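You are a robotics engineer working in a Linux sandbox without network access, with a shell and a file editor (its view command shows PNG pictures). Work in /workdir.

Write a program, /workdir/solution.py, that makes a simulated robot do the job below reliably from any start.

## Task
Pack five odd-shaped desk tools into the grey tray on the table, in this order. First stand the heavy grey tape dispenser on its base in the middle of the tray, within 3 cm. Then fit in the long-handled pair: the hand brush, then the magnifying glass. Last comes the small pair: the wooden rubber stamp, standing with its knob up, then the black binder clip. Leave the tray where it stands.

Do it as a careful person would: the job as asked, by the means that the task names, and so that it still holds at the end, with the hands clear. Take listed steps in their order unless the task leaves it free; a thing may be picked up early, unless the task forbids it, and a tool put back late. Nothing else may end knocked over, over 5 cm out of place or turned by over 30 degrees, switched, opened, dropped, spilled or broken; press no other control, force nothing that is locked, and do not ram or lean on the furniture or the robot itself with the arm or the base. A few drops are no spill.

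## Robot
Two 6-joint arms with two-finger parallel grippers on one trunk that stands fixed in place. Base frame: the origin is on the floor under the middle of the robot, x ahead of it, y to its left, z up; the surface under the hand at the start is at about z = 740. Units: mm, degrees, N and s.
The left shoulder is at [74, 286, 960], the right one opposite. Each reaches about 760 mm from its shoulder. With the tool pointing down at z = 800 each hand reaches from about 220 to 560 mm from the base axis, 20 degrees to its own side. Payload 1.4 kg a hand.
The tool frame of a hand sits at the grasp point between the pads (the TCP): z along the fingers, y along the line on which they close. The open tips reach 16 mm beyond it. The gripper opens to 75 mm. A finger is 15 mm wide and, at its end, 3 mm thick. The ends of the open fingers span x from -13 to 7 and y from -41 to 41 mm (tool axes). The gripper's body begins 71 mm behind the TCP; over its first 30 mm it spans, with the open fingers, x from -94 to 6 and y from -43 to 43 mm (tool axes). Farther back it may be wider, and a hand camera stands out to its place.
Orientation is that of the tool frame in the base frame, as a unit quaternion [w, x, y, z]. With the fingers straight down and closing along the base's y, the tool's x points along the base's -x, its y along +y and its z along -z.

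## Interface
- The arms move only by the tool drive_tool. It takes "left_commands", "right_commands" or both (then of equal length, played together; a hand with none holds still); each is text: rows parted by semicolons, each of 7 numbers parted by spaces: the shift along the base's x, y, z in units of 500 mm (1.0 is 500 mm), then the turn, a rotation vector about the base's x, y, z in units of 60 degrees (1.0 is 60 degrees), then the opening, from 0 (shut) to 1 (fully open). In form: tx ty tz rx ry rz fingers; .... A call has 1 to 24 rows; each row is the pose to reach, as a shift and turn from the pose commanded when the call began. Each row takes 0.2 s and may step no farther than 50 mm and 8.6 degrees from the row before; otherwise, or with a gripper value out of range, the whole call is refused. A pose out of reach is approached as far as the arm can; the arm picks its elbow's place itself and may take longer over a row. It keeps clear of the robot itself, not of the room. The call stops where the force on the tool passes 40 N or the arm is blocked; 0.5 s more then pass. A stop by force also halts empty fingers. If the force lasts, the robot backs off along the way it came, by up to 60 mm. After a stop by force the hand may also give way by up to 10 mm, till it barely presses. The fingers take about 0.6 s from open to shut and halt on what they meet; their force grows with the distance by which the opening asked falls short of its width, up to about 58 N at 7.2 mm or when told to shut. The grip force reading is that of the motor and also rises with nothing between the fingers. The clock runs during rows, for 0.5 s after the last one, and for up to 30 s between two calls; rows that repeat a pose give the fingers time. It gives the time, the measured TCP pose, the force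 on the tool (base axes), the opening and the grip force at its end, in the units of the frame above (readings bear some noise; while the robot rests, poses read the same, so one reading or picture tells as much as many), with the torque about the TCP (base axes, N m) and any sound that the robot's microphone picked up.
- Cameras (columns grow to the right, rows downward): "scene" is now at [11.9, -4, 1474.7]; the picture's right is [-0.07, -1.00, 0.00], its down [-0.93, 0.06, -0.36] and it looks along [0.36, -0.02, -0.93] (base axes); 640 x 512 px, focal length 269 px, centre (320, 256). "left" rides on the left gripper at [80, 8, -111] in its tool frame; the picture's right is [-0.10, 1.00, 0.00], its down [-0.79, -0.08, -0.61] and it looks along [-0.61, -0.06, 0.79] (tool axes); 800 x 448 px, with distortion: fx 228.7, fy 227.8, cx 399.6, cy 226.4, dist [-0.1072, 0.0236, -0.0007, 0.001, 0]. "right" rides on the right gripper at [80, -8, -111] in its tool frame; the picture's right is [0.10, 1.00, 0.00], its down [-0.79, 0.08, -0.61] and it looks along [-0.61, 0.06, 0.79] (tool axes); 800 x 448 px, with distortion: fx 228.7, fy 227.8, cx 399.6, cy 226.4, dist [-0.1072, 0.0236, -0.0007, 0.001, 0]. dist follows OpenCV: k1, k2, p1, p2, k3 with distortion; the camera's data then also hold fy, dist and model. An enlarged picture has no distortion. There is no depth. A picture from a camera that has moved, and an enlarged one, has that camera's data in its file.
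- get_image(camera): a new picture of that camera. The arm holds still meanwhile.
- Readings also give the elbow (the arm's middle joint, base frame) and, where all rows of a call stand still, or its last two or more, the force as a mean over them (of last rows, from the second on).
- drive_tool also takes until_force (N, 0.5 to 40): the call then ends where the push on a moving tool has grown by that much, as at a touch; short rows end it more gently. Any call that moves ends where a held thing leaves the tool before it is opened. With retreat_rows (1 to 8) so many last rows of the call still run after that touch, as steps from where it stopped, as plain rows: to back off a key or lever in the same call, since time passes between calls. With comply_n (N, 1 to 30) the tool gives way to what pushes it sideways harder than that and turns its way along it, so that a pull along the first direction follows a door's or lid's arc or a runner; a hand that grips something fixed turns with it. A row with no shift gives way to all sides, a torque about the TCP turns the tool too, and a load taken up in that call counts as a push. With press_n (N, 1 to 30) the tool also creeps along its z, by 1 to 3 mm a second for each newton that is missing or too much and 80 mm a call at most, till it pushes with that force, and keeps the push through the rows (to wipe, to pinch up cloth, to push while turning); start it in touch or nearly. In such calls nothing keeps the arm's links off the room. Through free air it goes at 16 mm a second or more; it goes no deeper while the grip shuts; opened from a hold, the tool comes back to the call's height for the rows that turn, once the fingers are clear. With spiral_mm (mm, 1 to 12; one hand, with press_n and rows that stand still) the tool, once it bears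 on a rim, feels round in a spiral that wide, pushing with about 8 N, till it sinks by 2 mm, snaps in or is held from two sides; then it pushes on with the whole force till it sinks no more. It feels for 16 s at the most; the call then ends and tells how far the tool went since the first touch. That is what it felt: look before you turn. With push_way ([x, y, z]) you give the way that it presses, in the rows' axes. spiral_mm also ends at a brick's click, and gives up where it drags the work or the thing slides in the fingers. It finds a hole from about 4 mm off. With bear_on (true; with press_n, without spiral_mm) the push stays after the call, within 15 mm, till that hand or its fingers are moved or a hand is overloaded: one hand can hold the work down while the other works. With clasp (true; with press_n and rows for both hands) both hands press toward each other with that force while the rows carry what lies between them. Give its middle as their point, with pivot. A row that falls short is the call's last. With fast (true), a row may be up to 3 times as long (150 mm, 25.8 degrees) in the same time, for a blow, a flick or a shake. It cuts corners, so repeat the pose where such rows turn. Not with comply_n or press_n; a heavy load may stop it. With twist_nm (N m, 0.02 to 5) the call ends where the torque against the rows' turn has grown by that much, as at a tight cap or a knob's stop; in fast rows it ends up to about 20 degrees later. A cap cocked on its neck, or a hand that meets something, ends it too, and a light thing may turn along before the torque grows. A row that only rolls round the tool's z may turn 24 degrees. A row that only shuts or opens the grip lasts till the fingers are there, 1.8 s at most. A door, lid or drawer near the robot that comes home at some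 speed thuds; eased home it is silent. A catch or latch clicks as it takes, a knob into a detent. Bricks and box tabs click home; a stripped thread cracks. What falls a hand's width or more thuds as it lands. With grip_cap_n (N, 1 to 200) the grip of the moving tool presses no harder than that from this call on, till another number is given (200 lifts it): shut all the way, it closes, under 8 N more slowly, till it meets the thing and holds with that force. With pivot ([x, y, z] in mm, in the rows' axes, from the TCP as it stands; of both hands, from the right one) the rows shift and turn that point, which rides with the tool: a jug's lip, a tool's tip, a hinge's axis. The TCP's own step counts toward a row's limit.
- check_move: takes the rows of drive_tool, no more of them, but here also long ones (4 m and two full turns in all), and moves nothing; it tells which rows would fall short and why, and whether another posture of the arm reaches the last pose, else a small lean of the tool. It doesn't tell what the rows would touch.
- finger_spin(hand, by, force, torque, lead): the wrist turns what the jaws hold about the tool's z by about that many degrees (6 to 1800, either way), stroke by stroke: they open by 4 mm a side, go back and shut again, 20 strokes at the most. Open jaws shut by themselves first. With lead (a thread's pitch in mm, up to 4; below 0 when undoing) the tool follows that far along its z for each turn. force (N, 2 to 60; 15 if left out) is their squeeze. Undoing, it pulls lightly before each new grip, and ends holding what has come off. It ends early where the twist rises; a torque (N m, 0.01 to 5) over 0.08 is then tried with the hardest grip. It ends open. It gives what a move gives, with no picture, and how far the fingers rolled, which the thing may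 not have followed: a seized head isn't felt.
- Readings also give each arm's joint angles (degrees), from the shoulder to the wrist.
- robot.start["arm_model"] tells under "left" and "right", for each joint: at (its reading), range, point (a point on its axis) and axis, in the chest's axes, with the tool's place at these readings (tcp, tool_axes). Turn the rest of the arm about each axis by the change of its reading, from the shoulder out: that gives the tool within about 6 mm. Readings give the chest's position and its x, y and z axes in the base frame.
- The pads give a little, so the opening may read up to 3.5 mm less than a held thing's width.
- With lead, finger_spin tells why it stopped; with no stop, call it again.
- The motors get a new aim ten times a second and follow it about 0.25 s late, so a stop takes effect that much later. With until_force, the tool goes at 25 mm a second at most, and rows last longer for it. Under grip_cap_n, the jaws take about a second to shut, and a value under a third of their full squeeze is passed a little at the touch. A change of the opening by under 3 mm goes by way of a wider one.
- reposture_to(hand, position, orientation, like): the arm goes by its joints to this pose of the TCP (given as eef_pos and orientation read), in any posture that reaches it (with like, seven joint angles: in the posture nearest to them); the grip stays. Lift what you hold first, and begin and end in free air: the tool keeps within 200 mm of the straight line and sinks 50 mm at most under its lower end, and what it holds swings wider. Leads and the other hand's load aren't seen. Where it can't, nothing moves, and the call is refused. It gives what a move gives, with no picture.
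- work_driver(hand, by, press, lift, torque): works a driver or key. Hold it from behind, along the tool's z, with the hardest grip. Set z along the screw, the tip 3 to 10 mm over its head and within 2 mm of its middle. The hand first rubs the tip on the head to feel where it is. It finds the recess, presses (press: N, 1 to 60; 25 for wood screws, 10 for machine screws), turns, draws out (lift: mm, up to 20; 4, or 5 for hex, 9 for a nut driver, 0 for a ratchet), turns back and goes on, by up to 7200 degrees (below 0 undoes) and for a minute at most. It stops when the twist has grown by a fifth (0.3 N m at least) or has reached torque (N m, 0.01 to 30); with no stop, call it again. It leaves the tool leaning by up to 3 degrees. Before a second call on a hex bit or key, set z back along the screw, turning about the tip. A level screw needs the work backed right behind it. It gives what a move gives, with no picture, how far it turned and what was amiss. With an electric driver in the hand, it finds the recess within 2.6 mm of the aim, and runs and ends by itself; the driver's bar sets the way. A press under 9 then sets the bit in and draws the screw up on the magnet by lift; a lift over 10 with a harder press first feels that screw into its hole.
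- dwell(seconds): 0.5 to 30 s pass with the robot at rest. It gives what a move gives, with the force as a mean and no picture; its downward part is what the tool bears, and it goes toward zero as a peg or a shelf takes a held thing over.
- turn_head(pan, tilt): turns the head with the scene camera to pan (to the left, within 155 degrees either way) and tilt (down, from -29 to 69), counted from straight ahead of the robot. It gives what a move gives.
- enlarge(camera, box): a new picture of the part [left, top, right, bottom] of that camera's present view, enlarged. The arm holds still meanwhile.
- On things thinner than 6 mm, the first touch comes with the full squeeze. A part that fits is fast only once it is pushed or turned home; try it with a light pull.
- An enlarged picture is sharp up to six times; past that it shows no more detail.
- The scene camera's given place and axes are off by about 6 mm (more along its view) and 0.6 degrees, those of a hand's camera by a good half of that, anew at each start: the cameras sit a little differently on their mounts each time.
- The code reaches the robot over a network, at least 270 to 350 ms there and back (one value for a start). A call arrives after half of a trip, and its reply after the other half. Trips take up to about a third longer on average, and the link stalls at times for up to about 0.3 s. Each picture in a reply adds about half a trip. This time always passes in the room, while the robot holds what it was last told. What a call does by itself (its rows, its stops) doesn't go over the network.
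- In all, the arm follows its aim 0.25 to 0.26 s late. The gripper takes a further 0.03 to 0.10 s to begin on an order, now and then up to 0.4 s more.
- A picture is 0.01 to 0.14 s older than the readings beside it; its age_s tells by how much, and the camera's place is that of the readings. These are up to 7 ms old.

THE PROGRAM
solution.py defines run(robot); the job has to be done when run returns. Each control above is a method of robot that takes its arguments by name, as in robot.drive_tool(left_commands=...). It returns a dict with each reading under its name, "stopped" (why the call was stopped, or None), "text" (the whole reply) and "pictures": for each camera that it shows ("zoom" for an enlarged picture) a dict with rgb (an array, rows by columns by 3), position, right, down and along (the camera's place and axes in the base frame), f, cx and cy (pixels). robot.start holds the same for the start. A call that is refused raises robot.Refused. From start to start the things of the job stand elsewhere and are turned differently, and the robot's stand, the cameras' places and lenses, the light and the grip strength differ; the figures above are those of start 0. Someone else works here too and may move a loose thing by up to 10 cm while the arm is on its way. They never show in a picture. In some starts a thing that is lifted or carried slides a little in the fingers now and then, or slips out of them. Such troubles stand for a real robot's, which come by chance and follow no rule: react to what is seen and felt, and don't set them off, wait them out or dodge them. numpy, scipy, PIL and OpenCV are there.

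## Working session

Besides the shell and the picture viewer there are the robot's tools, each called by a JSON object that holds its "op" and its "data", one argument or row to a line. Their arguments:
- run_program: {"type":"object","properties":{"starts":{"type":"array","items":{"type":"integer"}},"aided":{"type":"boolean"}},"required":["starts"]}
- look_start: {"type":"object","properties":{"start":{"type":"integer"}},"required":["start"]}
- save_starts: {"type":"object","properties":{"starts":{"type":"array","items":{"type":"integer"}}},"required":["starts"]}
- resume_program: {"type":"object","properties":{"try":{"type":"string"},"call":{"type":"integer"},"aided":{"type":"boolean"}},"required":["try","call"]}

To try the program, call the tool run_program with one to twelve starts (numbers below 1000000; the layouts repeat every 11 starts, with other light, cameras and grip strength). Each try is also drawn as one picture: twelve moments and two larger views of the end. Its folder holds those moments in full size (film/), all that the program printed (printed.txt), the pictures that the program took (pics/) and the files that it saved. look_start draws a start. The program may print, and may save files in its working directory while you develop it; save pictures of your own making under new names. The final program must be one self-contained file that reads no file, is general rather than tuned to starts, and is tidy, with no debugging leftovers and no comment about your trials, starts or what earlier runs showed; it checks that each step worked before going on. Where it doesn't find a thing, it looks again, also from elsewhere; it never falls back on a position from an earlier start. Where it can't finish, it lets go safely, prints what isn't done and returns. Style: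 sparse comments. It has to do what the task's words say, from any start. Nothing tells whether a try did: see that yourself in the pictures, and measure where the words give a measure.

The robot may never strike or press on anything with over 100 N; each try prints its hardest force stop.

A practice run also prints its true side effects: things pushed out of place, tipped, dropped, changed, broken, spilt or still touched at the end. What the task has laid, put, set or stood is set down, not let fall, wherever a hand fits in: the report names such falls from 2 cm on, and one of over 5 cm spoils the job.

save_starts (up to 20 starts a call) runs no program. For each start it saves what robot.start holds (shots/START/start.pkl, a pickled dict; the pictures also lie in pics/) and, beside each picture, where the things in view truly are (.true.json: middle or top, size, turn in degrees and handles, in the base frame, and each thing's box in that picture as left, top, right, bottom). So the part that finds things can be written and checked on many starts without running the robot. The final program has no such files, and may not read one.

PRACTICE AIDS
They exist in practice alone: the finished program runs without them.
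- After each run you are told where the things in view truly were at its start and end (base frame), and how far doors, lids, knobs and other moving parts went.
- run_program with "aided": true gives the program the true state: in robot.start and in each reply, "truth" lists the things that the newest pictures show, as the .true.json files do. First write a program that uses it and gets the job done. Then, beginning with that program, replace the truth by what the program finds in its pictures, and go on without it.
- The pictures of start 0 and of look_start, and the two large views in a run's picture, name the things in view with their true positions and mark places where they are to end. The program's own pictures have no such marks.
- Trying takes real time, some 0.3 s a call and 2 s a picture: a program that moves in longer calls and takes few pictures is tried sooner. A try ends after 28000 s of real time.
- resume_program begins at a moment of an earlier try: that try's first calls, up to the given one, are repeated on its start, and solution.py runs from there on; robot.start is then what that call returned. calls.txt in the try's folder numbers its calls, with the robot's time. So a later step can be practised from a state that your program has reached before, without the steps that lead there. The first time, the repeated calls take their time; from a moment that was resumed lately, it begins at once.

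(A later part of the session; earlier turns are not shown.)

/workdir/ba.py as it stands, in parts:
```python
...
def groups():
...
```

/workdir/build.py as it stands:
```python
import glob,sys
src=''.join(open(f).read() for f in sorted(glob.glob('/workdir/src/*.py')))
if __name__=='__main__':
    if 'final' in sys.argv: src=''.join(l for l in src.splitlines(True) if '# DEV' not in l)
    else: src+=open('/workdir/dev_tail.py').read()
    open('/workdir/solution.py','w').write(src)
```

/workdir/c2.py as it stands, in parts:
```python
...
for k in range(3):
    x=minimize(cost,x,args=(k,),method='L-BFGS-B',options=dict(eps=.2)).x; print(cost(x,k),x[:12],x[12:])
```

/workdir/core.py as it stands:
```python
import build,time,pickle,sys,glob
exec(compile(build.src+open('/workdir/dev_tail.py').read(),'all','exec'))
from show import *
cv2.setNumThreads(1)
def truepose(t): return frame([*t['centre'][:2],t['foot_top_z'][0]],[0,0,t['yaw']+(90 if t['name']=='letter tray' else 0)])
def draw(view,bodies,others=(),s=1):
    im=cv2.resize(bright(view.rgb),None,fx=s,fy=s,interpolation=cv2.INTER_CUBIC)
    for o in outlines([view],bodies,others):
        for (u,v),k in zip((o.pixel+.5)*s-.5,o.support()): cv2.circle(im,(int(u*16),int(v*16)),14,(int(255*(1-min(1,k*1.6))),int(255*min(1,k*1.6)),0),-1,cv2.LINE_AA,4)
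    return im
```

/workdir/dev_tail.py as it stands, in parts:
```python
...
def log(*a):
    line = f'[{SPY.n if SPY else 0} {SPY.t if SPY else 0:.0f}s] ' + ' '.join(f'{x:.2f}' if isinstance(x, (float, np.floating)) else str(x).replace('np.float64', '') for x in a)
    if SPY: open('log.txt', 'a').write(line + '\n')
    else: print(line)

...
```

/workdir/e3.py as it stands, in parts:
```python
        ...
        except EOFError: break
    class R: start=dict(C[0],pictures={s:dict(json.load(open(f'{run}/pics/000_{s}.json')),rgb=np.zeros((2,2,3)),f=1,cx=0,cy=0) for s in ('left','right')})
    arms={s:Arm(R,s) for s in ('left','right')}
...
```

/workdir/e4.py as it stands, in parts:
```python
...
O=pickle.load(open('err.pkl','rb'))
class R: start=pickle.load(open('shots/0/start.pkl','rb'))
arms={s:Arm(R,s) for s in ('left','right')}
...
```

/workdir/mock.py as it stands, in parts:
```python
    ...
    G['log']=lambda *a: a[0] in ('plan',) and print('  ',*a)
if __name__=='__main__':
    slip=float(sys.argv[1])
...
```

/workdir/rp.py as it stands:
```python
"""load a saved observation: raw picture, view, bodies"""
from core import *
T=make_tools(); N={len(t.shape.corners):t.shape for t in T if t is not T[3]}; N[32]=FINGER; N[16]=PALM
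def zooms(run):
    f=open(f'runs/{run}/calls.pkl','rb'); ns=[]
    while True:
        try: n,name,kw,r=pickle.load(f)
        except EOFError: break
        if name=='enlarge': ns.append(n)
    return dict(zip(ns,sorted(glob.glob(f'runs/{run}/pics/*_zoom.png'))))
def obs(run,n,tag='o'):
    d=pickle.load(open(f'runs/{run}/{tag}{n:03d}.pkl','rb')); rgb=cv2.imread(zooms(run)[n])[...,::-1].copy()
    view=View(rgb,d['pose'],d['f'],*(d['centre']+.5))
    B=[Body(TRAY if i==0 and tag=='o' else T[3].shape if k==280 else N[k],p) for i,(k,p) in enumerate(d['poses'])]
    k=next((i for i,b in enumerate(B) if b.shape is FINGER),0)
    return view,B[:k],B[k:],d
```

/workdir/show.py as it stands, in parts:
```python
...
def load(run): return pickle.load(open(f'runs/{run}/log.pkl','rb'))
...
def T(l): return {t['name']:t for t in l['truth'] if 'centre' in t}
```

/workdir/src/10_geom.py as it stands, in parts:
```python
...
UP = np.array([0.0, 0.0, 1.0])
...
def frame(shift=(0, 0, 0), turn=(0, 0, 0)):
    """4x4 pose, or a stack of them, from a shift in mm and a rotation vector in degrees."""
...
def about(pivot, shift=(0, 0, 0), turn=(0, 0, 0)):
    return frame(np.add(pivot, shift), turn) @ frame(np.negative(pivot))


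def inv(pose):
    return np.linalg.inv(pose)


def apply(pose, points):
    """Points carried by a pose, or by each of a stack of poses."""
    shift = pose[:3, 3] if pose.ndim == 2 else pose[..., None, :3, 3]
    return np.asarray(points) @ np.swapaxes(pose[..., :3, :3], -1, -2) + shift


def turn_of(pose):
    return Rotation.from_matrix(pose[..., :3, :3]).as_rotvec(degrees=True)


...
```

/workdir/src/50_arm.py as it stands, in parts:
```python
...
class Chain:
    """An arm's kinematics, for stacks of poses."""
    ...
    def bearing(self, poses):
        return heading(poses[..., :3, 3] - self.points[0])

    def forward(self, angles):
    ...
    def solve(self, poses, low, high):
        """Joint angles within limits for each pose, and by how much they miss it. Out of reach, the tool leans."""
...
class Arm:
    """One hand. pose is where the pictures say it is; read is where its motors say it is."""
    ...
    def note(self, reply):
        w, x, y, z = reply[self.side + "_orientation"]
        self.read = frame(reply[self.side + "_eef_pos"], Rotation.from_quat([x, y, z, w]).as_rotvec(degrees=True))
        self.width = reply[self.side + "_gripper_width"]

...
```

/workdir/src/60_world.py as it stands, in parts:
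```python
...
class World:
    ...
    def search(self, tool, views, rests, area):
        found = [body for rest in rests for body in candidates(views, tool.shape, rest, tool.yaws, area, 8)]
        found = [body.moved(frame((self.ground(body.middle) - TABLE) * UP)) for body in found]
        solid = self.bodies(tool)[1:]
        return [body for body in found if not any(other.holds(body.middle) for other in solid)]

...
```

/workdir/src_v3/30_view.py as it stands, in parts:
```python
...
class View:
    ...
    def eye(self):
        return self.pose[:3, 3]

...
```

View /workdir/runs/021_start77/film.png

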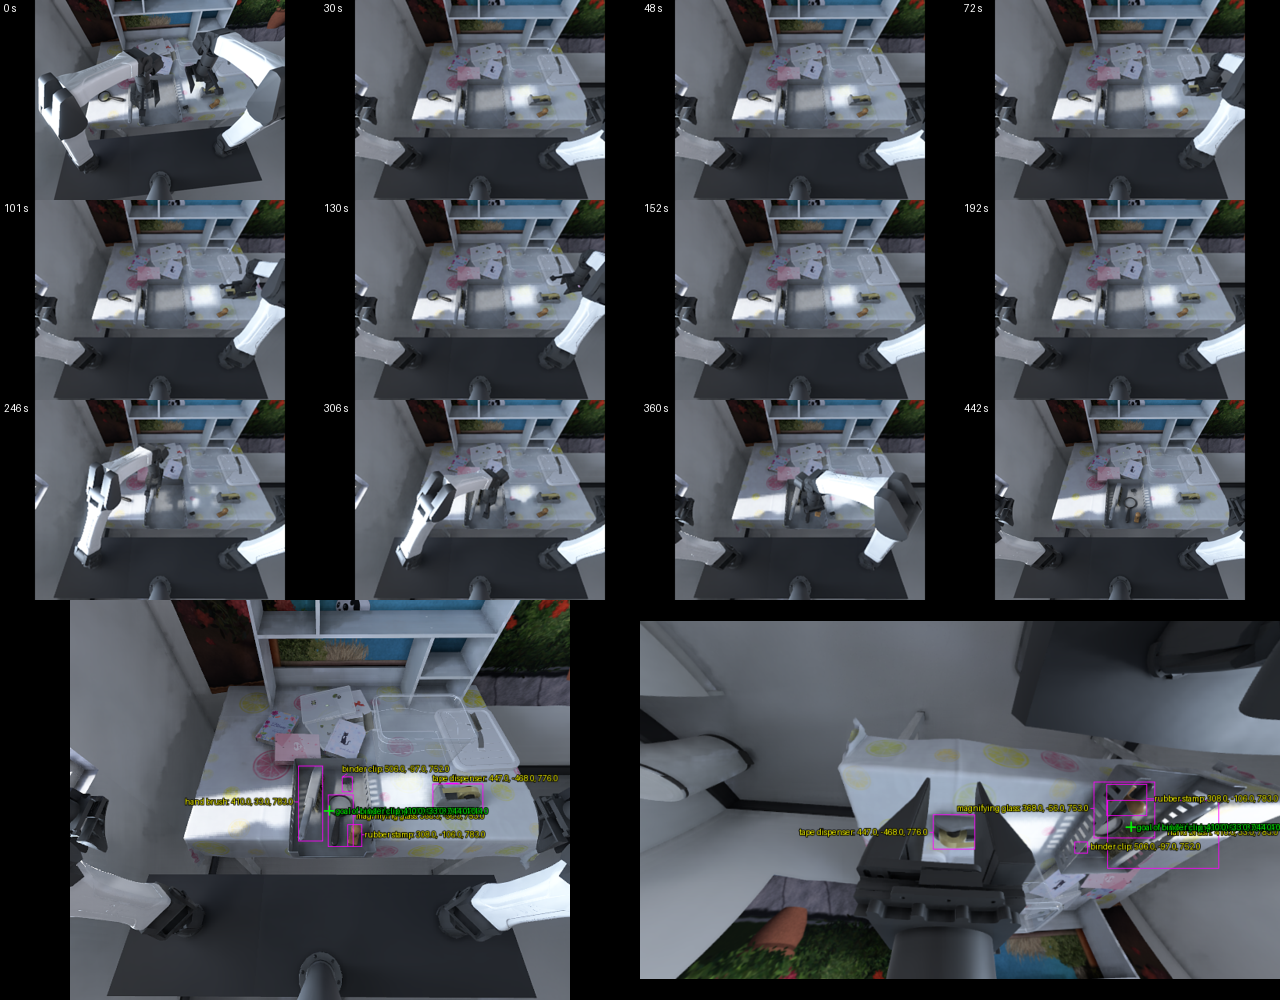

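```bash
cd /workdir; export OMP_NUM_THREADS=1 OPENBLAS_NUM_THREADS=1; cat > k3.py <<'E'
from core import *
def calls(run):
    f=open(f'{run}/calls.pkl','rb'); out=[]
    while True:
        try: out.append(pickle.load(f))
        except EOFError: return out
for run in sorted(sum((glob.glob(f'runs/{a}_*') for a in sys.argv[1:]),[])):
    C=calls(run); E={'left':[],'right':[]}
    for f in sorted(glob.glob(run+'/o*.pkl')):
        d=pickle.load(open(f,'rb')); n=d['n']; side=C[n][2]['camera']
        r=next(c[3] for c in C[:n][::-1] if side+'_eef_pos' in c[3])
        p=next(p for k,p in d['poses'] if k==16)
        w,x,y,z=r[side+'_orientation']; q=frame(r[side+'_eef_pos'],Rotation.from_quat([x,y,z,w]).as_rotvec(degrees=True))
        E[side].append(np.r_[p[:3,3]-q[:3,3],turn_of(p@inv(q))])
    s=run[5:]
    for side,e in E.items():
        e=np.array(e); s+=f' | {side[0]} max {np.linalg.norm(e[:,:3],axis=1).max():.0f}mm {np.linalg.norm(e[:,3:],axis=1).max():.1f}deg dev {np.linalg.norm(e[:,:3]-np.median(e[:,:3],0),axis=1).max():.0f} med {np.median(e,0)}'
    print(s)
E
python k3.py 017 021; grep -h " wide " runs/021*/log.txt | cut -c1-150; grep -h settled runs/021*/log.txt | python -c "
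import sys,re,numpy as np
v=np.array([[float(x) for x in re.findall(r'-?\d+\.\d*',l.split('settled')[1])] for l in sys.stdin]); print(len(v),np.percentile(np.linalg.norm(v[:,:3],axis=1),[50,90,99,100]),np.percentile(np.linalg.norm(v[:,3:],axis=1),[50,90,99,100]),v.mean(0))"; grep -h barred runs/021*/log.txt | cut -c1-200
```

```text
017_start55 | l max 18mm 2.4deg dev 7 med [ 3.3 11.2 -0.9  0.   1.1  1. ] | r max 11mm 4.6deg dev 6 med [ 4.6  5.3  0.5  1.7 -0.2  2.9]
017_start56 | l max 14mm 2.5deg dev 5 med [ 5.2 -7.4  0.8  1.4 -1.4 -0.5] | r max 20mm 4.1deg dev 15 med [  4.1 -14.4  -1.3  -2.9   1.6   0.2]
017_start57 | l max 8mm 4.0deg dev 5 med [-5.3 -2.9  0.7  0.8  0.2 -3.4] | r max 29mm 6.5deg dev 25 med [  0.2 -17.6  -3.3  -3.7   2.8   3.9]
017_start58 | l max 15mm 3.4deg dev 14 med [ 7.1 -2.8  3.3  0.3 -2.  -1.5] | r max 11mm 2.4deg dev 5 med [ 7.8 -3.3 -0.  -1.6 -0.3  0.5]
017_start59 | l max 11mm 2.2deg dev 10 med [-6.6 -4.9  2.1 -0.3 -1.7  0. ] | r max 14mm 5.2deg dev 17 med [-5.  -7.8 -3.8 -1.4  1.6  4.2]
017_start60 | l max 13mm 1.5deg dev 5 med [ 9.4  0.8 -0.2  0.4 -0.4 -0.9] | r max 11mm 5.4deg dev 8 med [ 5.9 -1.4  0.5  1.4 -1.9 -3.4]
017_start61 | l max 6mm 4.9deg dev 9 med [ 2.1 -2.3  0.5  2.4 -1.7 -3.3] | r max 25mm 4.9deg dev 24 med [  2.5 -11.8  -7.7  -2.6   3.2  -0.6]
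017_start62 | l max 24mm 4.7deg dev 21 med [-0.1 18.  -2.9  2.1  3.3  1.1] | r max 13mm 2.7deg dev 9 med [ 2.1  3.1 -2.5 -0.7  1.3  1.3]
017_start63 | l max 10mm 2.9deg dev 8 med [-1.1 -3.8  1.2  1.1  0.4  1.4] | r max 18mm 4.2deg dev 13 med [-4.4 -3.6  2.5  1.3 -3.1 -0.1]
017_start64 | l max 12mm 4.0deg dev 7 med [-1.3  4.1  3.  -2.4 -0.7 -0.3] | r max 11mm 3.4deg dev 6 med [ 3.8  5.7  2.1 -1.1 -1.3  0.9]
017_start65 | l max 27mm 9.6deg dev 28 med [ 2.8  6.  -5.4  1.2  5.4  2.2] | r max 13mm 3.6deg dev 12 med [ 3.1 -8.2 -0.8 -1.8  1.8 -0.9]
021_start67 | l max 9mm 2.2deg dev 6 med [ 3.1  2.9  0.3  1.  -1.4  0. ] | r max 73mm 5.6deg dev 68 med [ 5.4  0.5 -1.8 -2.9  1.8  0.2]
021_start68 | l max 14mm 4.0deg dev 7 med [-1.5 12.1 -0.6  1.   0.4 -3. ] | r max 20mm 6.8deg dev 20 med [ 2.4  0.5 -4.6 -3.4  3.3  4.2]
021_start69 | l max 16mm 2.2deg dev 11 med [ 0.3  5.2  0.7  0.2 -1.5 -0.9] | r max 8mm 2.7deg dev 5 med [ 1.6  4.1 -0.8 -1.6 -0.6  1. ]
021_start70 | l max 14mm 1.9deg dev 7 med [ -2.6 -11.1   0.4  -0.6  -1.3  -0. ] | r max 21mm 6.2deg dev 16 med [ -0.8 -15.2  -5.3  -1.4   1.6   4.4]
021_start71 | l max 6mm 1.1deg dev 3 med [-0.2  3.5 -0.1  0.4 -0.4 -0.4] | r max 9mm 5.0deg dev 9 med [-2.8  1.7  3.2  2.  -1.8 -2.5]
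021_start72 | l max 19mm 5.2deg dev 8 med [-5.3  9.7  1.6  2.8 -2.  -3.3] | r max 24mm 5.4deg dev 22 med [-4.8  2.  -3.4 -3.1  3.2 -0.7]
021_start73 | l max 25mm 4.7deg dev 22 med [-5.4 18.1 -2.6  2.3  3.2  1.2] | r max 13mm 2.7deg dev 9 med [-4.   2.2  0.5 -0.4  1.3  1.2]
021_start74 | l max 10mm 2.9deg dev 9 med [-4.1  0.3 -0.3  1.2  0.7  2.1] | r max 18mm 3.5deg dev 14 med [-8.1  1.   4.4  1.5 -2.5  0.2]
021_start75 | l max 17mm 4.1deg dev 15 med [-12.3  -6.5   1.1  -2.3  -1.1  -0.6] | r max 18mm 3.1deg dev 8 med [-9.1 -3.8  1.2 -1.  -1.3  0.6]
021_start76 | l max 30mm 6.7deg dev 33 med [ 3.  13.6 -7.3  2.9  5.4  2. ] | r max 11mm 5.8deg dev 16 med [ 0.4 -5.6 -1.8 -2.2  1.2 -0.9]
021_start77 | l max 12mm 2.6deg dev 8 med [ 5.   2.6 -0.9  0.   1.2  0.1] | r max 60mm 11.1deg dev 55 med [-9.6 45.4  3.3  2.2 -0.2  3.6]
[20 52s] wide [-10.7  -2.9  -1.6  -1.   -0.1   0.5] 0.14 [-42.2   4.2   2.5   0.   -2.9   1.4] 0.24
[23 56s] wide [-3.6  0.3 -2.   0.  -0.6  0.4] 0.12 [-22.8 -24.1   0.9   2.4   4.5   2. ] 0.29
[50 100s] wide [ 6.8  2.  -4.9 -0.4  0.4  1.3] 0.22 [ 47.9   8.9 -15.1  -4.4  -4.1  -1.4] 0.49
[19 52s] wide [-2.2 -3.9 -2.8 -0.1 -0.8 -0.6] 0.15 [ 10.1 -58.5  -3.1  -3.   -2.6  -4. ] 0.30
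[165 285s] wide [-0.3  0.2 -0.9 -0.3  0.3 -0.1] 0.48 [ 0.3  2.2 -6.7  1.5 -0.3 -1.2] 0.54
[200 340s] wide [-0.  11.8  4.   0.   0.2  1.7] 0.10 [-25.   58.8   7.    4.5   0.2   2.3] 0.36
393 [1.03440804 2.57604301 3.31470916 6.16684684] [0.14142136 0.24494897 0.45222866 1.25299641] [-0.0735369  -0.0562341  -0.03867684  0.01399491  0.0178117  -0.0178117 ]
[163 257s] barred right [ 282.8 -187.8  758.6] right hand would fall short: row 4 (row 4: the arm would meet the robot's body; short by 62.0 mm and 7.0 degrees; no clear posture reaches the last pose 
[165 257s] barred left [237.2  37.1 764.7] left hand would fall short: row 4 (row 4: the arm would meet the robot's body; short by 145.0 mm and 42.0 degrees; no clear posture reaches the last pose fro
[167 257s] barred left [239.2  26.8 764.7] left hand would fall short: row 4 (row 4: the arm would meet the robot's body; short by 30.0 mm and 6.0 degrees; no clear posture reaches the last pose from 
[169 257s] barred left [240.4  35.2 765.6] left hand would fall short: row 4 (row 4: the arm would meet the robot's body; short by 102.0 mm and 26.0 degrees; no clear posture reaches the last pose fro
[166 256s] barred right [277.5  20.  762.1] right hand would fall short: row 2, 3, 4 (row 2: the arm would meet the robot's body; short by 16.0 mm and 0.0 degrees; no clear posture reaches the last po
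[168 256s] barred right [273.9   8.3 762.6] right hand would fall short: row 3, 4 (row 3: the arm would meet the robot's body; short by 116.0 mm and 16.0 degrees; another posture of the arm reaches th
[170 256s] barred right [303.   19.8 762.6] right hand would fall short: row 2, 3, 4 (row 2: the arm would meet the robot's body; short by 24.0 mm and 1.0 degrees; no clear posture reaches the last po
[172 256s] barred right [276.   15.3 762.6] right hand would fall short: row 2, 3, 4 (row 2: the arm would meet the robot's body; short by 15.0 mm and 1.0 degrees; no clear posture reaches the last po
[174 256s] barred right [274.7   7.1 762.6] right hand would fall short: row 3, 4 (row 3: the arm would meet the robot's body; short by 172.0 mm and 15.0 degrees; no clear posture reaches the last pos
[166 263s] barred right [277.5  37.5 762. ] right hand would fall short: row 4 (row 4: the arm would meet the robot's body; short by 119.0 mm and 32.0 degrees; another posture of the arm reaches the l
[197 315s] barred right [271.6 -15.3 762.8] right hand would fall short: row 4 (row 4: the arm would meet the robot's body; short by 13.0 mm and 0.0 degrees; no clear posture reaches the last pose fro
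```

```bash
cd /workdir; grep -v " route \| option \| unmoved \| settled " runs/021_start67/log.txt | sed -n 14,45p | cut -c1-200; echo; grep -v " unmoved \| settled " runs/021_start75/log.txt | grep -B12 -A8 "trouble" | cut -c1-220
```

```text
[18 8s] plan tape dispenser right (c0.9 p[ 519.7 -417.8  765.5] yaw-90 lean10 roll-0 open75 tilt8) 
[19 52s] move r [ 505.8 -417.8  864.5] left [-1.5 -4.4 -0.1] [-0.   0.3  0.2] sag [-0.1 -0.1 -0.2  0.5 -0.2 -0.1]
[20 52s] wide [-10.7  -2.9  -1.6  -1.   -0.1   0.5] 0.14 [-42.2   4.2   2.5   0.   -2.9   1.4] 0.24
[20 52s] observe right [-40.3   4.9   6.1  -0.2  -3.2   0.5] 0.24 ta:0.25/1084 ru:0.01/29
[21 55s] move r [ 507.6 -417.7  839. ] left [4.6 0.7 0.6] [-0.5 -0.5 -0.1] sag [ 0.1 -0.2  0.  -0.   0.   0.2]
[22 56s] move r [ 507.6 -417.7  839. ] left [ 0.5  0.2 -0.2] [-0.1 -0.1  0.2] sag [ 0.1 -0.1 -0.1  0.  -0.2  0. ]
[23 56s] wide [-3.6  0.3 -2.   0.  -0.6  0.4] 0.12 [-22.8 -24.1   0.9   2.4   4.5   2. ] 0.29
[23 56s] observe right [-18.1 -18.1  10.5   0.8   8.7   1. ] 0.27 ta:0.30/1031 ru:0.01/113
[24 60s] move r [ 506.  -419.5  839. ] left [ 1.6 -0.   0.1] [ 0.  -0.  -0.3] sag [ 0.1 -0.  -0.2  0.1  0.1  0.2]
[25 61s] move r [ 512.1 -419.3  795.2] left [-0.2 -0.4 -0.1] [ 0.1 -0.1  0. ] sag [ 0.1 -0.  -0.2  0.2  0.4  0.2]
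[26 63s] move r [ 514.6 -419.2  777.4] left [ 2.1 -0.3 -7.4] [ 0.7 -0.7  0.1] sag [-0.1  0.8  0.1 -1.4 -0.2  0.1]
[27 64s] move r [ 514.6 -419.2  777.4] left [ 2.5  1.  -6.5] [ 0.5 -0.7 -0.3] sag [ 0.   1.6  0.5 -2.9 -0.5  0.5]
[28 65s] move r [ 516.3 -419.1  765.5] left [  2.9  -0.9 -14.5] [ 0.3 -0.7 -0.4] sag [-0.   3.3  1.  -5.5 -0.6  0.9]
[28 65s] trouble the fingers don't get down round the tape dispenser
[30 69s] move r [ 502.7 -418.7  855. ] left [-2.  -0.6  2.9] [ 0.2 -0.  -0. ] sag [ 0.  -0.3  0.   0.  -0.  -0.1]
[31 73s] move r [ 199.8 -520.1  960. ] left [-0.3  0.1 -1.9] [ 1.  -0.5 -0. ] sag [ 0.1  0.1  0.2 -0.1  0.2  0.1]
[33 73s] tray 0.40
[34 73s] find tape dispenser 0.84 [ -35.6 -408.2    0. ] yaw -88 tilt 1 | true [ -36. -406.   36.] yaw -87 tilt 0
[35 73s] find magnifying glass 1.01 [ -1.9 380.    0.3] yaw -31 tilt 1 | true [ -3. 380.   9.] yaw -31 tilt 0
[37 73s] plan tape dispenser right (c1.4 p[ 428.8 -428.6  765.6] yaw-88 lean10 roll-1 open75 tilt0) 
[38 83s] move r [ 428.8 -428.6  865.6] left [ 1.1 -0.1  1.8] [ 0.2 -0.7  0. ] sag [ 0.1 -0.3  0.2 -0.2  0.2  0.2]
[39 83s] observe right [15.1  7.  -1.2  2.4 -3.7  0.3] 0.22 ta:0.22/1179 ru:0.00/31
[40 86s] move r [ 431.5 -427.3  839.9] left [ 1.8  1.4 -0.1] [ 0.4 -0.3  0.1] sag [ 0.1 -0.  -0.1  0.2 -0.1 -0. ]
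[41 86s] observe right [ 1.7  0.8 -5.   0.1 -0.   0.1] 0.18 ta:0.20/922 ru:0.00/66
[41 86s] trouble the tape dispenser isn't where it was
[43 90s] move r [ 429.6 -427.   855.8] left [-1.  -0.7  0.6] [-0.2 -0.7 -0.1] sag [ 0.  -0.2 -0.1 -0.1 -0.1  0.1]
[44 94s] move r [ 199.8 -520.1  960. ] left [-0.2  0.6 -0.6] [-0.4 -0.5  0.2] sag [ 0.1  0.  -0.1  0.1 -0.1 -0. ]
[46 94s] tray 0.39
[48 94s] plan tape dispenser right (c1.4 p[ 428.8 -428.7  765.6] yaw-88 lean10 roll-1 open75 tilt0) 
[49 100s] move r [ 428.8 -428.7  865.6] left [ 2.2 -1.6  0.9] [-0.3 -0.5 -0.1] sag [ 0.1  0.4 -0.8  0.4  0.1  0. ]
[50 100s] wide [ 6.8  2.  -4.9 -0.4  0.4  1.3] 0.22 [ 47.9   8.9 -15.1  -4.4  -4.1  -1.4] 0.49
[50 100s] observe right [ 44.2   7.4 -12.9  -3.6  -4.4  -1.4] 0.52 ta:0.50/1219 ru:0.64/174

[179 294s] end 33 (c0.5 p[271.6 -15.3 762.8] yaw-16 lean10 roll-0 open49 tilt0) [-111.   15.    4.] -105.57
[181 297s] move r [271.6 -15.3 846.8] left [-1.7 -0.3 -0.4] [-0.1  0.1  0. ] sag [ 0.2  0.1 -0.2  0.1  0.1  0.2]
[182 298s] move r [271.6 -15.3 818.8] left [0.9 0.2 0.8] [ 0.2 -0.2 -0. ] sag [ 0.2 -0.2 -0.  -0.2  0.1  0.2]
[183 300s] move r [271.6 -15.3 794.8] left [ 0.2  0.2 -1. ] [-0.1 -0.1  0.2] sag [ 0.2  0.  -0.1 -0.2  0.3  0.1]
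[184 300s] held 0.17 47.53 [ 0.7  0.   2.  -0.   0.7 -0.1] 0.37
[184 300s] observe right [ 0.6 -0.8  1.1  0.3  0.4 -0.3] 0.43 ta:0.30/259 ha:0.17/139 ma:0.45/409
[185 302s] move r [271.6 -15.3 776.8] left [-0.2 -1.1  0.1] [ 0.1  0.5 -0.2] sag [ 0.1  0.2 -0.3 -0.  -0.2  0.1]
[186 304s] move r [271.6 -15.3 772.8] left [ 1.  -0.3  1.3] [-0.2 -0.4 -0.1] sag [ 0.2  0.  -0.3  0.1  0.2  0.2]
[187 305s] move r [271.6 -15.3 768.8] left [ 1.1  0.3 -0.1] [ 0.5  0.3 -0.2] sag [-0.2  0.1 -0.3 -0.1 -0.3  0.1]
[188 306s] move r [271.6 -15.3 764.8] left [-0.8 -0.8 -0.3] [-0.3 -0.3 -0.1] sag [ 0.  -0.  -0.1 -0.2  0.1  0.3]
[189 307s] move r [271.6 -15.3 760.8] left [-0.4 -1.2 -1. ] [-0.   0.2  0.3] sag [-0.1  0.1  0.1 -0.3 -0.1 -0.1]
[190 308s] move r [271.6 -15.3 756.8] left [-1.6 -0.1 -4.7] [-0.1  0.   0.1] sag [ 0.1  0.7  0.4 -1.1 -0.   0. ]
[191 309s] trouble the right hand didn't finish its move (right hand out of reach, approached as far as the arm can)
[193 313s] move r [272.8 -14.9 858.8] left [ 3.2  5.5 12.5] [ 0.9 -0.6 -0. ] sag [ 0.1 -0.7 -2.1  1.8 -0.1  0.2]
[194 314s] move r [272.8 -14.9 858.8] left [-0.4 -1.5 -1.5] [-0.1 -0.3 -0.2] sag [ 0.2 -0.9 -1.4  1.3  0.3  0.5]
[194 314s] route [0.0]
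[195 315s] move r [271.6 -15.3 862.8] left [0.8 0.8 1.7] [ 0.3 -0.   0. ] sag [ 0.1 -1.  -1.6  1.4  0.1  0.4]
[196 315s] held 0.24 47.53 [ 2.   0.2  0.5 -0.2  0.5 -0.4] 0.44
[196 315s] observe right [-0.4  0.9 -0.9 -0.3 -0.6  0.2] 0.37 ta:0.36/574 ha:0.27/260 ma:0.43/549 ru:0.16/73
[196 315s] end 33 (c2.5 p[271.6 -15.3 762.8] yaw-16 lean10 roll-0 open49 tilt0) [-111.   15.    4.] -105.57
[197 315s] barred right [271.6 -15.3 762.8] right hand would fall short: row 4 (row 4: the arm would meet the robot's body; short by 13.0 mm and 0.0 degrees; no clear posture reaches the last pose from here; it does with
```

```bash
cd /workdir; export OMP_NUM_THREADS=1 OPENBLAS_NUM_THREADS=1; head -c 1500 e3.py; echo; echo ......; head -c 1500 e4.py; cat > k4.py <<'E'
from core import *
def calls(run):
    f=open(f'{run}/calls.pkl','rb'); out=[]
    while True:
        try: out.append(pickle.load(f))
        except EOFError: return out
D=[]
import re
for run in sorted(sum((glob.glob(f'runs/{a}_*') for a in sys.argv[1:]),[])):
    C=calls(run); L=open(run+'/log.txt').read()
    class R: start=dict(C[0][3],pictures=pickle.load(open('shots/0/start.pkl','rb'))['pictures'])
    arms={s:Arm(R,s) for s in ('left','right')}; E={'left':[],'right':[]}
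    for f in sorted(glob.glob(run+'/o*.pkl')):
        d=pickle.load(open(f,'rb')); n=d['n']; side=C[n][2]['camera']
        r=next(c[3] for c in C[:n][::-1] if side+'_eef_pos' in c[3]); a=arms[side]; a.note(r)
        m=re.search(rf'\[{n} \d+s\] settled \[(.*?)\] \[(.*?)\]',L); q=a.read
        if m: q=about(q[:3,3],*[np.array(g.split(),float) for g in m.groups()])@q
        p=next(p for k,p in d['poses'] if k==16)
        held=len(d['poses'])-[k for k,_ in d['poses']].index(16)-1
        share=float(re.search(rf'\[{n} \d+s\] observe \w+ \[.*?\] ([\d.]+)',L).group(1))
        E[side].append(dict(n=n,read=q,pose=p,held=d['poses'][-1][0] if held else 0,share=share))
    for s in E: D.append((run[5:],s,arms[s].chain,E[s]))
pickle.dump([(r,s,vars(c),e) for r,s,c,e in D],open('errs.pkl','wb'))
E
python k4.py 017 021; ls -la errs.pkl
```

```text
from rp import *
import json
ds=[]
for run in sorted(glob.glob('runs/017_*')+glob.glob('runs/014_*')):
    f=open(run+'/calls.pkl','rb'); C={}; K={}
    while True:
        try: n,name,kw,r=pickle.load(f); C[n]=r; K[n]=kw
        except EOFError: break
    class R: start=dict(C[0],pictures={s:dict(json.load(open(f'{run}/pics/000_{s}.json')),rgb=np.zeros((2,2,3)),f=1,cx=0,cy=0) for s in ('left','right')})
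    arms={s:Arm(R,s) for s in ('left','right')}
    for n,p in zooms(run[5:]).items():
        side=K[n]['camera']
        if side=='scene': continue
        j=json.load(open(p[:-3]+'json')); a=arms[side]; k=max(k for k in C if k<n and side+'_eef_pos' in C[k]); a.note(C[k])
        now=View.of(dict(j,rgb=np.zeros((2,2,3)))).pose@inv(a.mount); d=now[:3,3]-a.read[:3,3]; ds.append(np.linalg.norm(d))
        if ds[-1]>2.5: print(run[5:],n,side,d,turn_of(now@inv(a.read)),a.angles,a.chain.solve(now[None])[0][0]-a.angles,'rows',K[k].get(side+'_commands','').count(';')+1)
print(len(ds),np.percentile(ds,[50,90,97,99]))

......
from rp import *
O=pickle.load(open('err.pkl','rb'))
class R: start=pickle.load(open('shots/0/start.pkl','rb'))
arms={s:Arm(R,s) for s in ('left','right')}
for run in sorted({o['run'] for o in O},key=lambda r:int(r[-2:])%11):
    s=f'{run} L{int(run[-2:])%11:2d}'
    for side in arms:
        Q=[o for o in O if o['run']==run and o['side']==side and o['read'][2,3]<930 and not o['held'] and o['share']>.3]
        E=np.array([apply(frame(turn=-arms[side].chain.bearing(o['read'])*UP),turn_of(o['pose']@inv(o['read']))) for o in Q])
        A=np.array([o['ang'] for o in O if o['run']==run and o['side']==side and o['read'][2,3]<930])
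        s+=f' | {side[0]} err {E.mean(0)} sd {E.std(0)[1]:.1f} j3min {A[:,2].min():.0f} j4max {A[:,3].max():.0f}'
    print(s)
-rw-r--r-- 1 agent agent 280092 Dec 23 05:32 errs.pkl
```

```bash
cd /workdir; export OMP_NUM_THREADS=1 OPENBLAS_NUM_THREADS=1; cat > k5.py <<'E'
from core import *
from scipy.optimize import minimize
D=[]
for run,side,c,E in pickle.load(open('errs.pkl','rb')):
    if run in('021_start67','021_start77') and side=='right': continue
    ch=Chain.__new__(Chain); vars(ch).update(c)
    R=np.array([e['read'] for e in E]); P=np.array([e['pose'] for e in E])
    q=ch.solve(R,*ch.limits)[0]; J=ch.forward(q)[1]
    y=np.c_[P[:,:3,3]-R[:,:3,3],turn_of(P@inv(R))]
    H=np.zeros((len(E),6,18)); H[:,:,:6]=np.swapaxes(J,1,2); H[:,:3,6:9]=np.eye(3); H[:,3:,9:12]=np.eye(3)
    H[:,:3,9:12]=np.swapaxes(np.radians(np.cross(np.eye(3),(R[:,:3,3]-(400,0,740))[:,None])),1,2)
    H[:,:3,12:15]=R[:,:3,:3]; H[:,3:,15:18]=R[:,:3,:3]
    D.append(dict(run=run,side=side,H=H,y=y,q=q,b=ch.bearing(R),E=E,R=R))
def seq(d,pr,no):
    C=np.diag(pr**2); x=np.zeros(len(pr)); out=[]; ll=0; sd=[]
    for H,y in zip(d['H'],d['y']):
        S=H@C@H.T+np.diag(no**2); r=y-H@x; out.append(r); sd.append(np.sqrt(np.diag(S))); m=r@np.linalg.solve(S,r); ll+=np.linalg.slogdet(S)[1]+12*np.log1p(m/6)
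        K=C@H.T@np.linalg.inv(S); x=x+K@r; C=C-K@H@C
    return np.array(out),ll,x,np.array(sd)
def unpack(v):
    v=np.exp(v); return np.r_[v[:6],v[6],v[6],v[7],v[8],v[8],v[9],[v[10]]*3,[v[11]]*3],np.r_[v[12],v[12],v[13],v[14],v[14],v[15]]
if __name__=='__main__':
    v0=np.log([1,1,1,2,2,2,4,3,.3,.3,1,.3,2,2,.5,.5])
    v=minimize(lambda v:sum(seq(d,*unpack(v))[1] for d in D),v0,method='L-BFGS-B',options=dict(maxiter=25)).x
    pr,no=unpack(v); np.set_printoptions(precision=2); print(pr,no); np.set_printoptions(precision=1)
    A=[];B=[];K=[]
    for d in D:
        r,_,x,sd=seq(d,pr,no); y=d['y']
        old=np.c_[y[1:,:3]-y[:-1,:3],[t1-apply(frame(turn=(b1-b0)*UP),t0) for t0,t1,b0,b1 in zip(y[:-1,3:],y[1:,3:],d['b'][:-1],d['b'][1:])]]
        far=np.linalg.norm(np.diff(d['R'][:,:3,3],axis=0),axis=1)>90
        A.append(r[1:]);B.append(old);K.append(far); print(d['run'],d['side'],x[:6],x[6:9],'worst',np.linalg.norm(r[1:,:3],axis=1).max().round(),np.linalg.norm(old[:,:3],axis=1).max().round())
    A,B,K=map(np.concatenate,(A,B,K))
    for name,k in(('far',K),('near',~K)):
        for n,X in(('new',A),('old',B)): print(name,n,k.sum(),X[k].std(0),np.percentile(np.linalg.norm(X[k,:3],axis=1),[50,90,99,100]),np.percentile(np.linalg.norm(X[k,3:],axis=1),[50,90,99,100]))
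E
time python k5.py
```

```text
[0.27 0.72 0.31 2.25 1.04 2.17 8.9  8.9  5.03 0.56 0.56 0.33 1.14 1.14 1.14 0.24 0.24 0.24] [1.12 1.12 0.91 0.26 0.26 0.19]
017_start55 left [-0.2  0.6  0.1  1.  -1.2  0.8] [11.7 10.7  3.2] worst 4.0 11.0
017_start55 right [-0.3  0.9 -0.2 -0.5 -2.3 -3.5] [7.1 2.2 5.6] worst 6.0 7.0
017_start56 left [ 0.4  0.6 -0.1 -0.3  1.3  0.2] [ 6.4 -7.8  4.7] worst 7.0 9.0
017_start56 right [ 0.  -0.1  0.1  2.9  1.8 -0.2] [14.1 -4.8 -2.3] worst 5.0 11.0
017_start57 left [ 0.   0.5  0.1  0.6 -0.3 -3.3] [ 0.6 -5.1  3.6] worst 3.0 5.0
017_start57 right [-0.   0.8  0.1  4.1 -0.4 -3.8] [16.2 -8.1  2.6] worst 7.0 26.0
017_start58 left [ 0.1  1.1  0.7 -2.6 -0.2 -1.2] [ 6.8 -1.5 12.6] worst 7.0 16.0
017_start58 right [ 0.1  0.1  0.   0.8  1.2 -0.3] [11.7  0.3 -0.1] worst 5.0 7.0
017_start59 left [ 0.2  0.6 -0.2 -1.3  0.   0.3] [-9.1 -1.3  5.1] worst 5.0 10.0
017_start59 right [-0.4  0.8  0.5  1.9 -1.2 -5.2] [ 8.7 -0.7  2.9] worst 7.0 17.0
017_start60 left [-0.1  0.6  0.   0.1 -0.3 -1.2] [12.9 -1.1  2.7] worst 5.0 6.0
017_start60 right [-0.2  0.3 -0.3 -1.5 -0.8  3. ] [ 5.1 -5.7  0.8] worst 7.0 10.0
017_start61 left [ 0.2  0.7 -0.1 -0.4  2.  -3.3] [ 2.1 -7.7  4.7] worst 6.0 9.0
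017_start61 right [0.1 1.  0.2 3.5 1.  0.6] [19.  -0.5  4.6] worst 4.0 15.0
017_start62 left [-0.1  0.9 -0.2  3.8 -0.1  1. ] [14.7  9.2  2.8] worst 6.0 18.0
017_start62 right [-0.2  0.9 -0.1  1.5 -0.5 -1.6] [11.3  6.4  2.5] worst 6.0 8.0
017_start63 left [0.4 1.2 0.1 0.5 0.3 2.2] [ 5.8 -2.7  8.3] worst 6.0 10.0
017_start63 right [-0.3  0.3  0.  -2.9 -0.1 -0.7] [-12.9  -4.1   4.9] worst 4.0 11.0
017_start64 left [-0.5  1.1  0.2 -2.7 -2.9 -1.3] [-1.1 13.1 11. ] worst 6.0 10.0
017_start64 right [ 0.   1.2  0.1 -1.1  0.8 -1. ] [4.7 7.9 8.6] worst 5.0 7.0
017_start65 left [ 0.1  1.6 -0.7  6.5 -0.6  2.6] [26.8 -0.7  3.6] worst 18.0 29.0
017_start65 right [0.  0.3 0.1 2.1 1.2 0.9] [12.7 -3.  -0.6] worst 7.0 7.0
021_start67 left [ 0.1  0.1  0.2 -0.3  1.1  0.2] [7.  1.1 1.3] worst 6.0 7.0
021_start68 left [-0.1  0.7 -0.1  0.6 -0.2 -3.2] [1.6 7.1 4.2] worst 3.0 6.0
021_start68 right [ 0.   0.6  0.   4.3 -0.3 -4. ] [21.2  7.8 -0.1] worst 7.0 26.0
021_start69 left [-0.1  1.2  0.4 -2.3 -0.  -1.1] [-1.5  5.9  9.6] worst 7.0 13.0
021_start69 right [ 0.3  0.3  0.2  0.2  1.1 -0.6] [3.6 4.6 2.8] worst 5.0 6.0
021_start70 left [ 0.1  0.1  0.1 -1.2  0.1  0.2] [-4.4 -9.8  1.8] worst 5.0 9.0
021_start70 right [-0.4  0.8  0.4  2.1 -1.3 -5.2] [13.4 -7.6  3.1] worst 8.0 16.0
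021_start71 left [-0.1  0.7  0.1  0.  -0.3 -0.7] [3.7 1.1 4.7] worst 4.0 5.0
021_start71 right [-0.2  1.  -0.7 -1.6 -1.2  2.1] [-4.7 -1.9  7.8] worst 6.0 11.0
021_start72 left [ 0.3  1.1 -0.2 -0.8  2.1 -3.1] [-6.5  4.1  7.8] worst 7.0 10.0
021_start72 right [0.1 0.7 0.5 3.7 0.8 0.7] [11.5  9.8  6.6] worst 8.0 14.0
021_start73 left [ 0.1  0.7 -0.2  4.1  0.2  1.4] [12.9  6.5  0.9] worst 6.0 20.0
021_start73 right [-0.3  0.4 -0.2  1.8 -0.9 -2. ] [5.3 5.5 0.6] worst 4.0 12.0
021_start74 left [0.1 0.8 0.2 0.8 0.3 2.3] [ 5.1 -1.7  5.4] worst 4.0 13.0
021_start74 right [-0.1  0.2  0.5 -3.3 -0.  -0.2] [-17.1  -3.3   7.2] worst 5.0 11.0
021_start75 left [-0.   0.   0.3 -2.4 -2.4 -0.5] [-12.7   4.9   3.2] worst 8.0 15.0
021_start75 right [-0.1  1.   0.4 -1.   1.2 -1. ] [-6.6 -0.7  9.2] worst 6.0 9.0
021_start76 left [ 0.3  0.5  0.   6.2 -0.7  3.1] [30.1  5.7 -1.1] worst 10.0 30.0
021_start76 right [-0.   0.   0.4  2.   1.5  0.7] [10.8  3.9 -1. ] worst 5.0 11.0
021_start77 left [-0.   0.6  0.1  1.1 -1.1  0.3] [13.   0.4  3.3] worst 5.0 8.0
far new 211 [2.5 2.4 2.2 0.7 0.6 0.3] [ 3.1  6.1  9.6 17.6] [0.6 1.5 2.9 3.6]
far old 211 [4.3 7.8 2.9 0.9 0.8 0.4] [ 6.1 14.5 29.2 30.2] [1.  1.9 3.1 3.4]
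near new 335 [1.3 1.6 1.4 0.4 0.4 0.3] [ 1.9  3.4  6.3 13.9] [0.4 0.8 2.2 3.1]
near old 335 [1.2 1.5 1.4 0.3 0.4 0.3] [ 1.6  3.2  6.7 13.4] [0.4 0.7 1.8 3.8]
real	0m10.792s
user	0m10.554s
sys	0m0.093s
```

```bash
cd /workdir; export OMP_NUM_THREADS=1 OPENBLAS_NUM_THREADS=1; cat > k6.py <<'E'
from k5 import *
def run(pr,no,n,keep):
    A=[];K=[];S_=[];F=[]
    for d in D:
        C=np.diag(pr[:n]**2); x=np.zeros(n); res=np.zeros(6)
        far=np.r_[True,np.linalg.norm(np.diff(d['R'][:,:3,3],axis=0),axis=1)>90]
        for i,(H,y,f) in enumerate(zip(d['H'][:,:,:n],d['y'],far)):
            S=H@C@H.T+np.diag(no**2); r=y-H@x
            A.append(r-res*(keep if f else 1)); K.append(0 if i==0 else 1 if i==1 else 2 if f else 3); S_.append(np.sqrt(np.diag(H@C@H.T)))
            m=r@np.linalg.solve(S,r); S=S+np.diag(no**2)*max(m/12-1,0)*3
            G=C@H.T@np.linalg.inv(S); x=x+G@r; C=C-G@H@C; res=y-H@x
    A,K,S_=map(np.array,(A,K,S_))
    for k,name in enumerate(('first','second','far','near')):
        X=A[K==k]; print(' ',name,len(X),X.std(0),'sd',S_[K==k].mean(0),np.percentile(np.linalg.norm(X[:,:3],axis=1),[50,90,99,100]),np.percentile(np.linalg.norm(X[:,3:],axis=1),[50,90,99,100]))
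pr=np.array([.3,.7,.3,2.3,1.1,2.2,9,9,5,.55,.55,.35])
for n,no in ((9,[1.6,1.6,1.4,.5,.5,.35]),(12,[1.5,1.5,1.2,.35,.35,.25])):
    for keep in (0,1): print(n,keep); run(pr,np.array(no),n,keep)
E
python k6.py
```

```text
9 0
  first 42 [7.3 8.9 2.2 2.  1.8 2.1] sd [11.3 12.   6.   2.   1.8  2.2] [ 8.9 18.8 24.8 25.2] [2.8 5.  6.2 6.4]
  second 42 [3.2 2.9 2.2 0.9 0.8 0.3] sd [2.6 3.3 1.9 0.5 0.5 0.4] [ 4.1  7.2  9.4 10.2] [1.2 1.7 2.3 2.4]
  far 169 [2.3 2.5 2.2 0.7 0.6 0.3] sd [1.  0.9 0.7 0.2 0.2 0.1] [ 3.2  5.9 10.2 17. ] [0.7 1.3 2.9 3.7]
  near 335 [1.3 1.4 1.4 0.3 0.4 0.3] sd [0.9 0.8 0.7 0.2 0.2 0.1] [ 1.6  3.2  6.6 15.9] [0.4 0.7 1.7 3.5]
9 1
  first 42 [7.3 8.9 2.2 2.  1.8 2.1] sd [11.3 12.   6.   2.   1.8  2.2] [ 8.9 18.8 24.8 25.2] [2.8 5.  6.2 6.4]
  second 42 [3.5 2.9 2.3 1.  0.8 0.3] sd [2.6 3.3 1.9 0.5 0.5 0.4] [ 4.4  7.3 10.3 11.8] [1.4 1.9 2.3 2.4]
  far 169 [2.5 3.3 2.8 0.8 0.7 0.4] sd [1.  0.9 0.7 0.2 0.2 0.1] [ 4.2  7.2 11.8 16.3] [0.8 1.7 3.2 3.6]
  near 335 [1.3 1.4 1.4 0.3 0.4 0.3] sd [0.9 0.8 0.7 0.2 0.2 0.1] [ 1.6  3.2  6.6 15.9] [0.4 0.7 1.7 3.5]
12 0
  first 42 [7.3 8.9 2.2 2.  1.8 2.1] sd [11.9 12.3  8.1  2.1  1.9  2.2] [ 8.9 18.8 24.8 25.2] [2.8 5.  6.2 6.4]
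  second 42 [2.9 3.  2.3 1.  0.8 0.3] sd [3.  3.5 3.1 0.6 0.5 0.3] [4.8 7.1 8.8 9.5] [1.3 1.9 2.2 2.3]
  far 169 [2.3 2.3 2.1 0.6 0.6 0.3] sd [1.1 0.9 1.  0.2 0.2 0.1] [ 3.   5.3 10.3 18.3] [0.5 1.2 3.3 3.9]
  near 335 [1.3 1.5 1.4 0.3 0.4 0.3] sd [0.9 0.8 0.7 0.2 0.2 0.1] [ 1.8  3.2  6.6 16.3] [0.4 0.7 1.7 3.5]
12 1
  first 42 [7.3 8.9 2.2 2.  1.8 2.1] sd [11.9 12.3  8.1  2.1  1.9  2.2] [ 8.9 18.8 24.8 25.2] [2.8 5.  6.2 6.4]
  second 42 [3.  3.  2.4 1.  0.8 0.3] sd [3.  3.5 3.1 0.6 0.5 0.3] [ 4.8  7.2  9.3 10.3] [1.4 2.  2.3 2.4]
  far 169 [2.8 3.  2.1 0.7 0.7 0.4] sd [1.1 0.9 1.  0.2 0.2 0.1] [ 3.9  6.2 11.7 17.2] [0.7 1.7 3.4 3.9]
  near 335 [1.3 1.5 1.4 0.3 0.4 0.3] sd [0.9 0.8 0.7 0.2 0.2 0.1] [ 1.8  3.2  6.6 16.3] [0.4 0.7 1.7 3.5]
```

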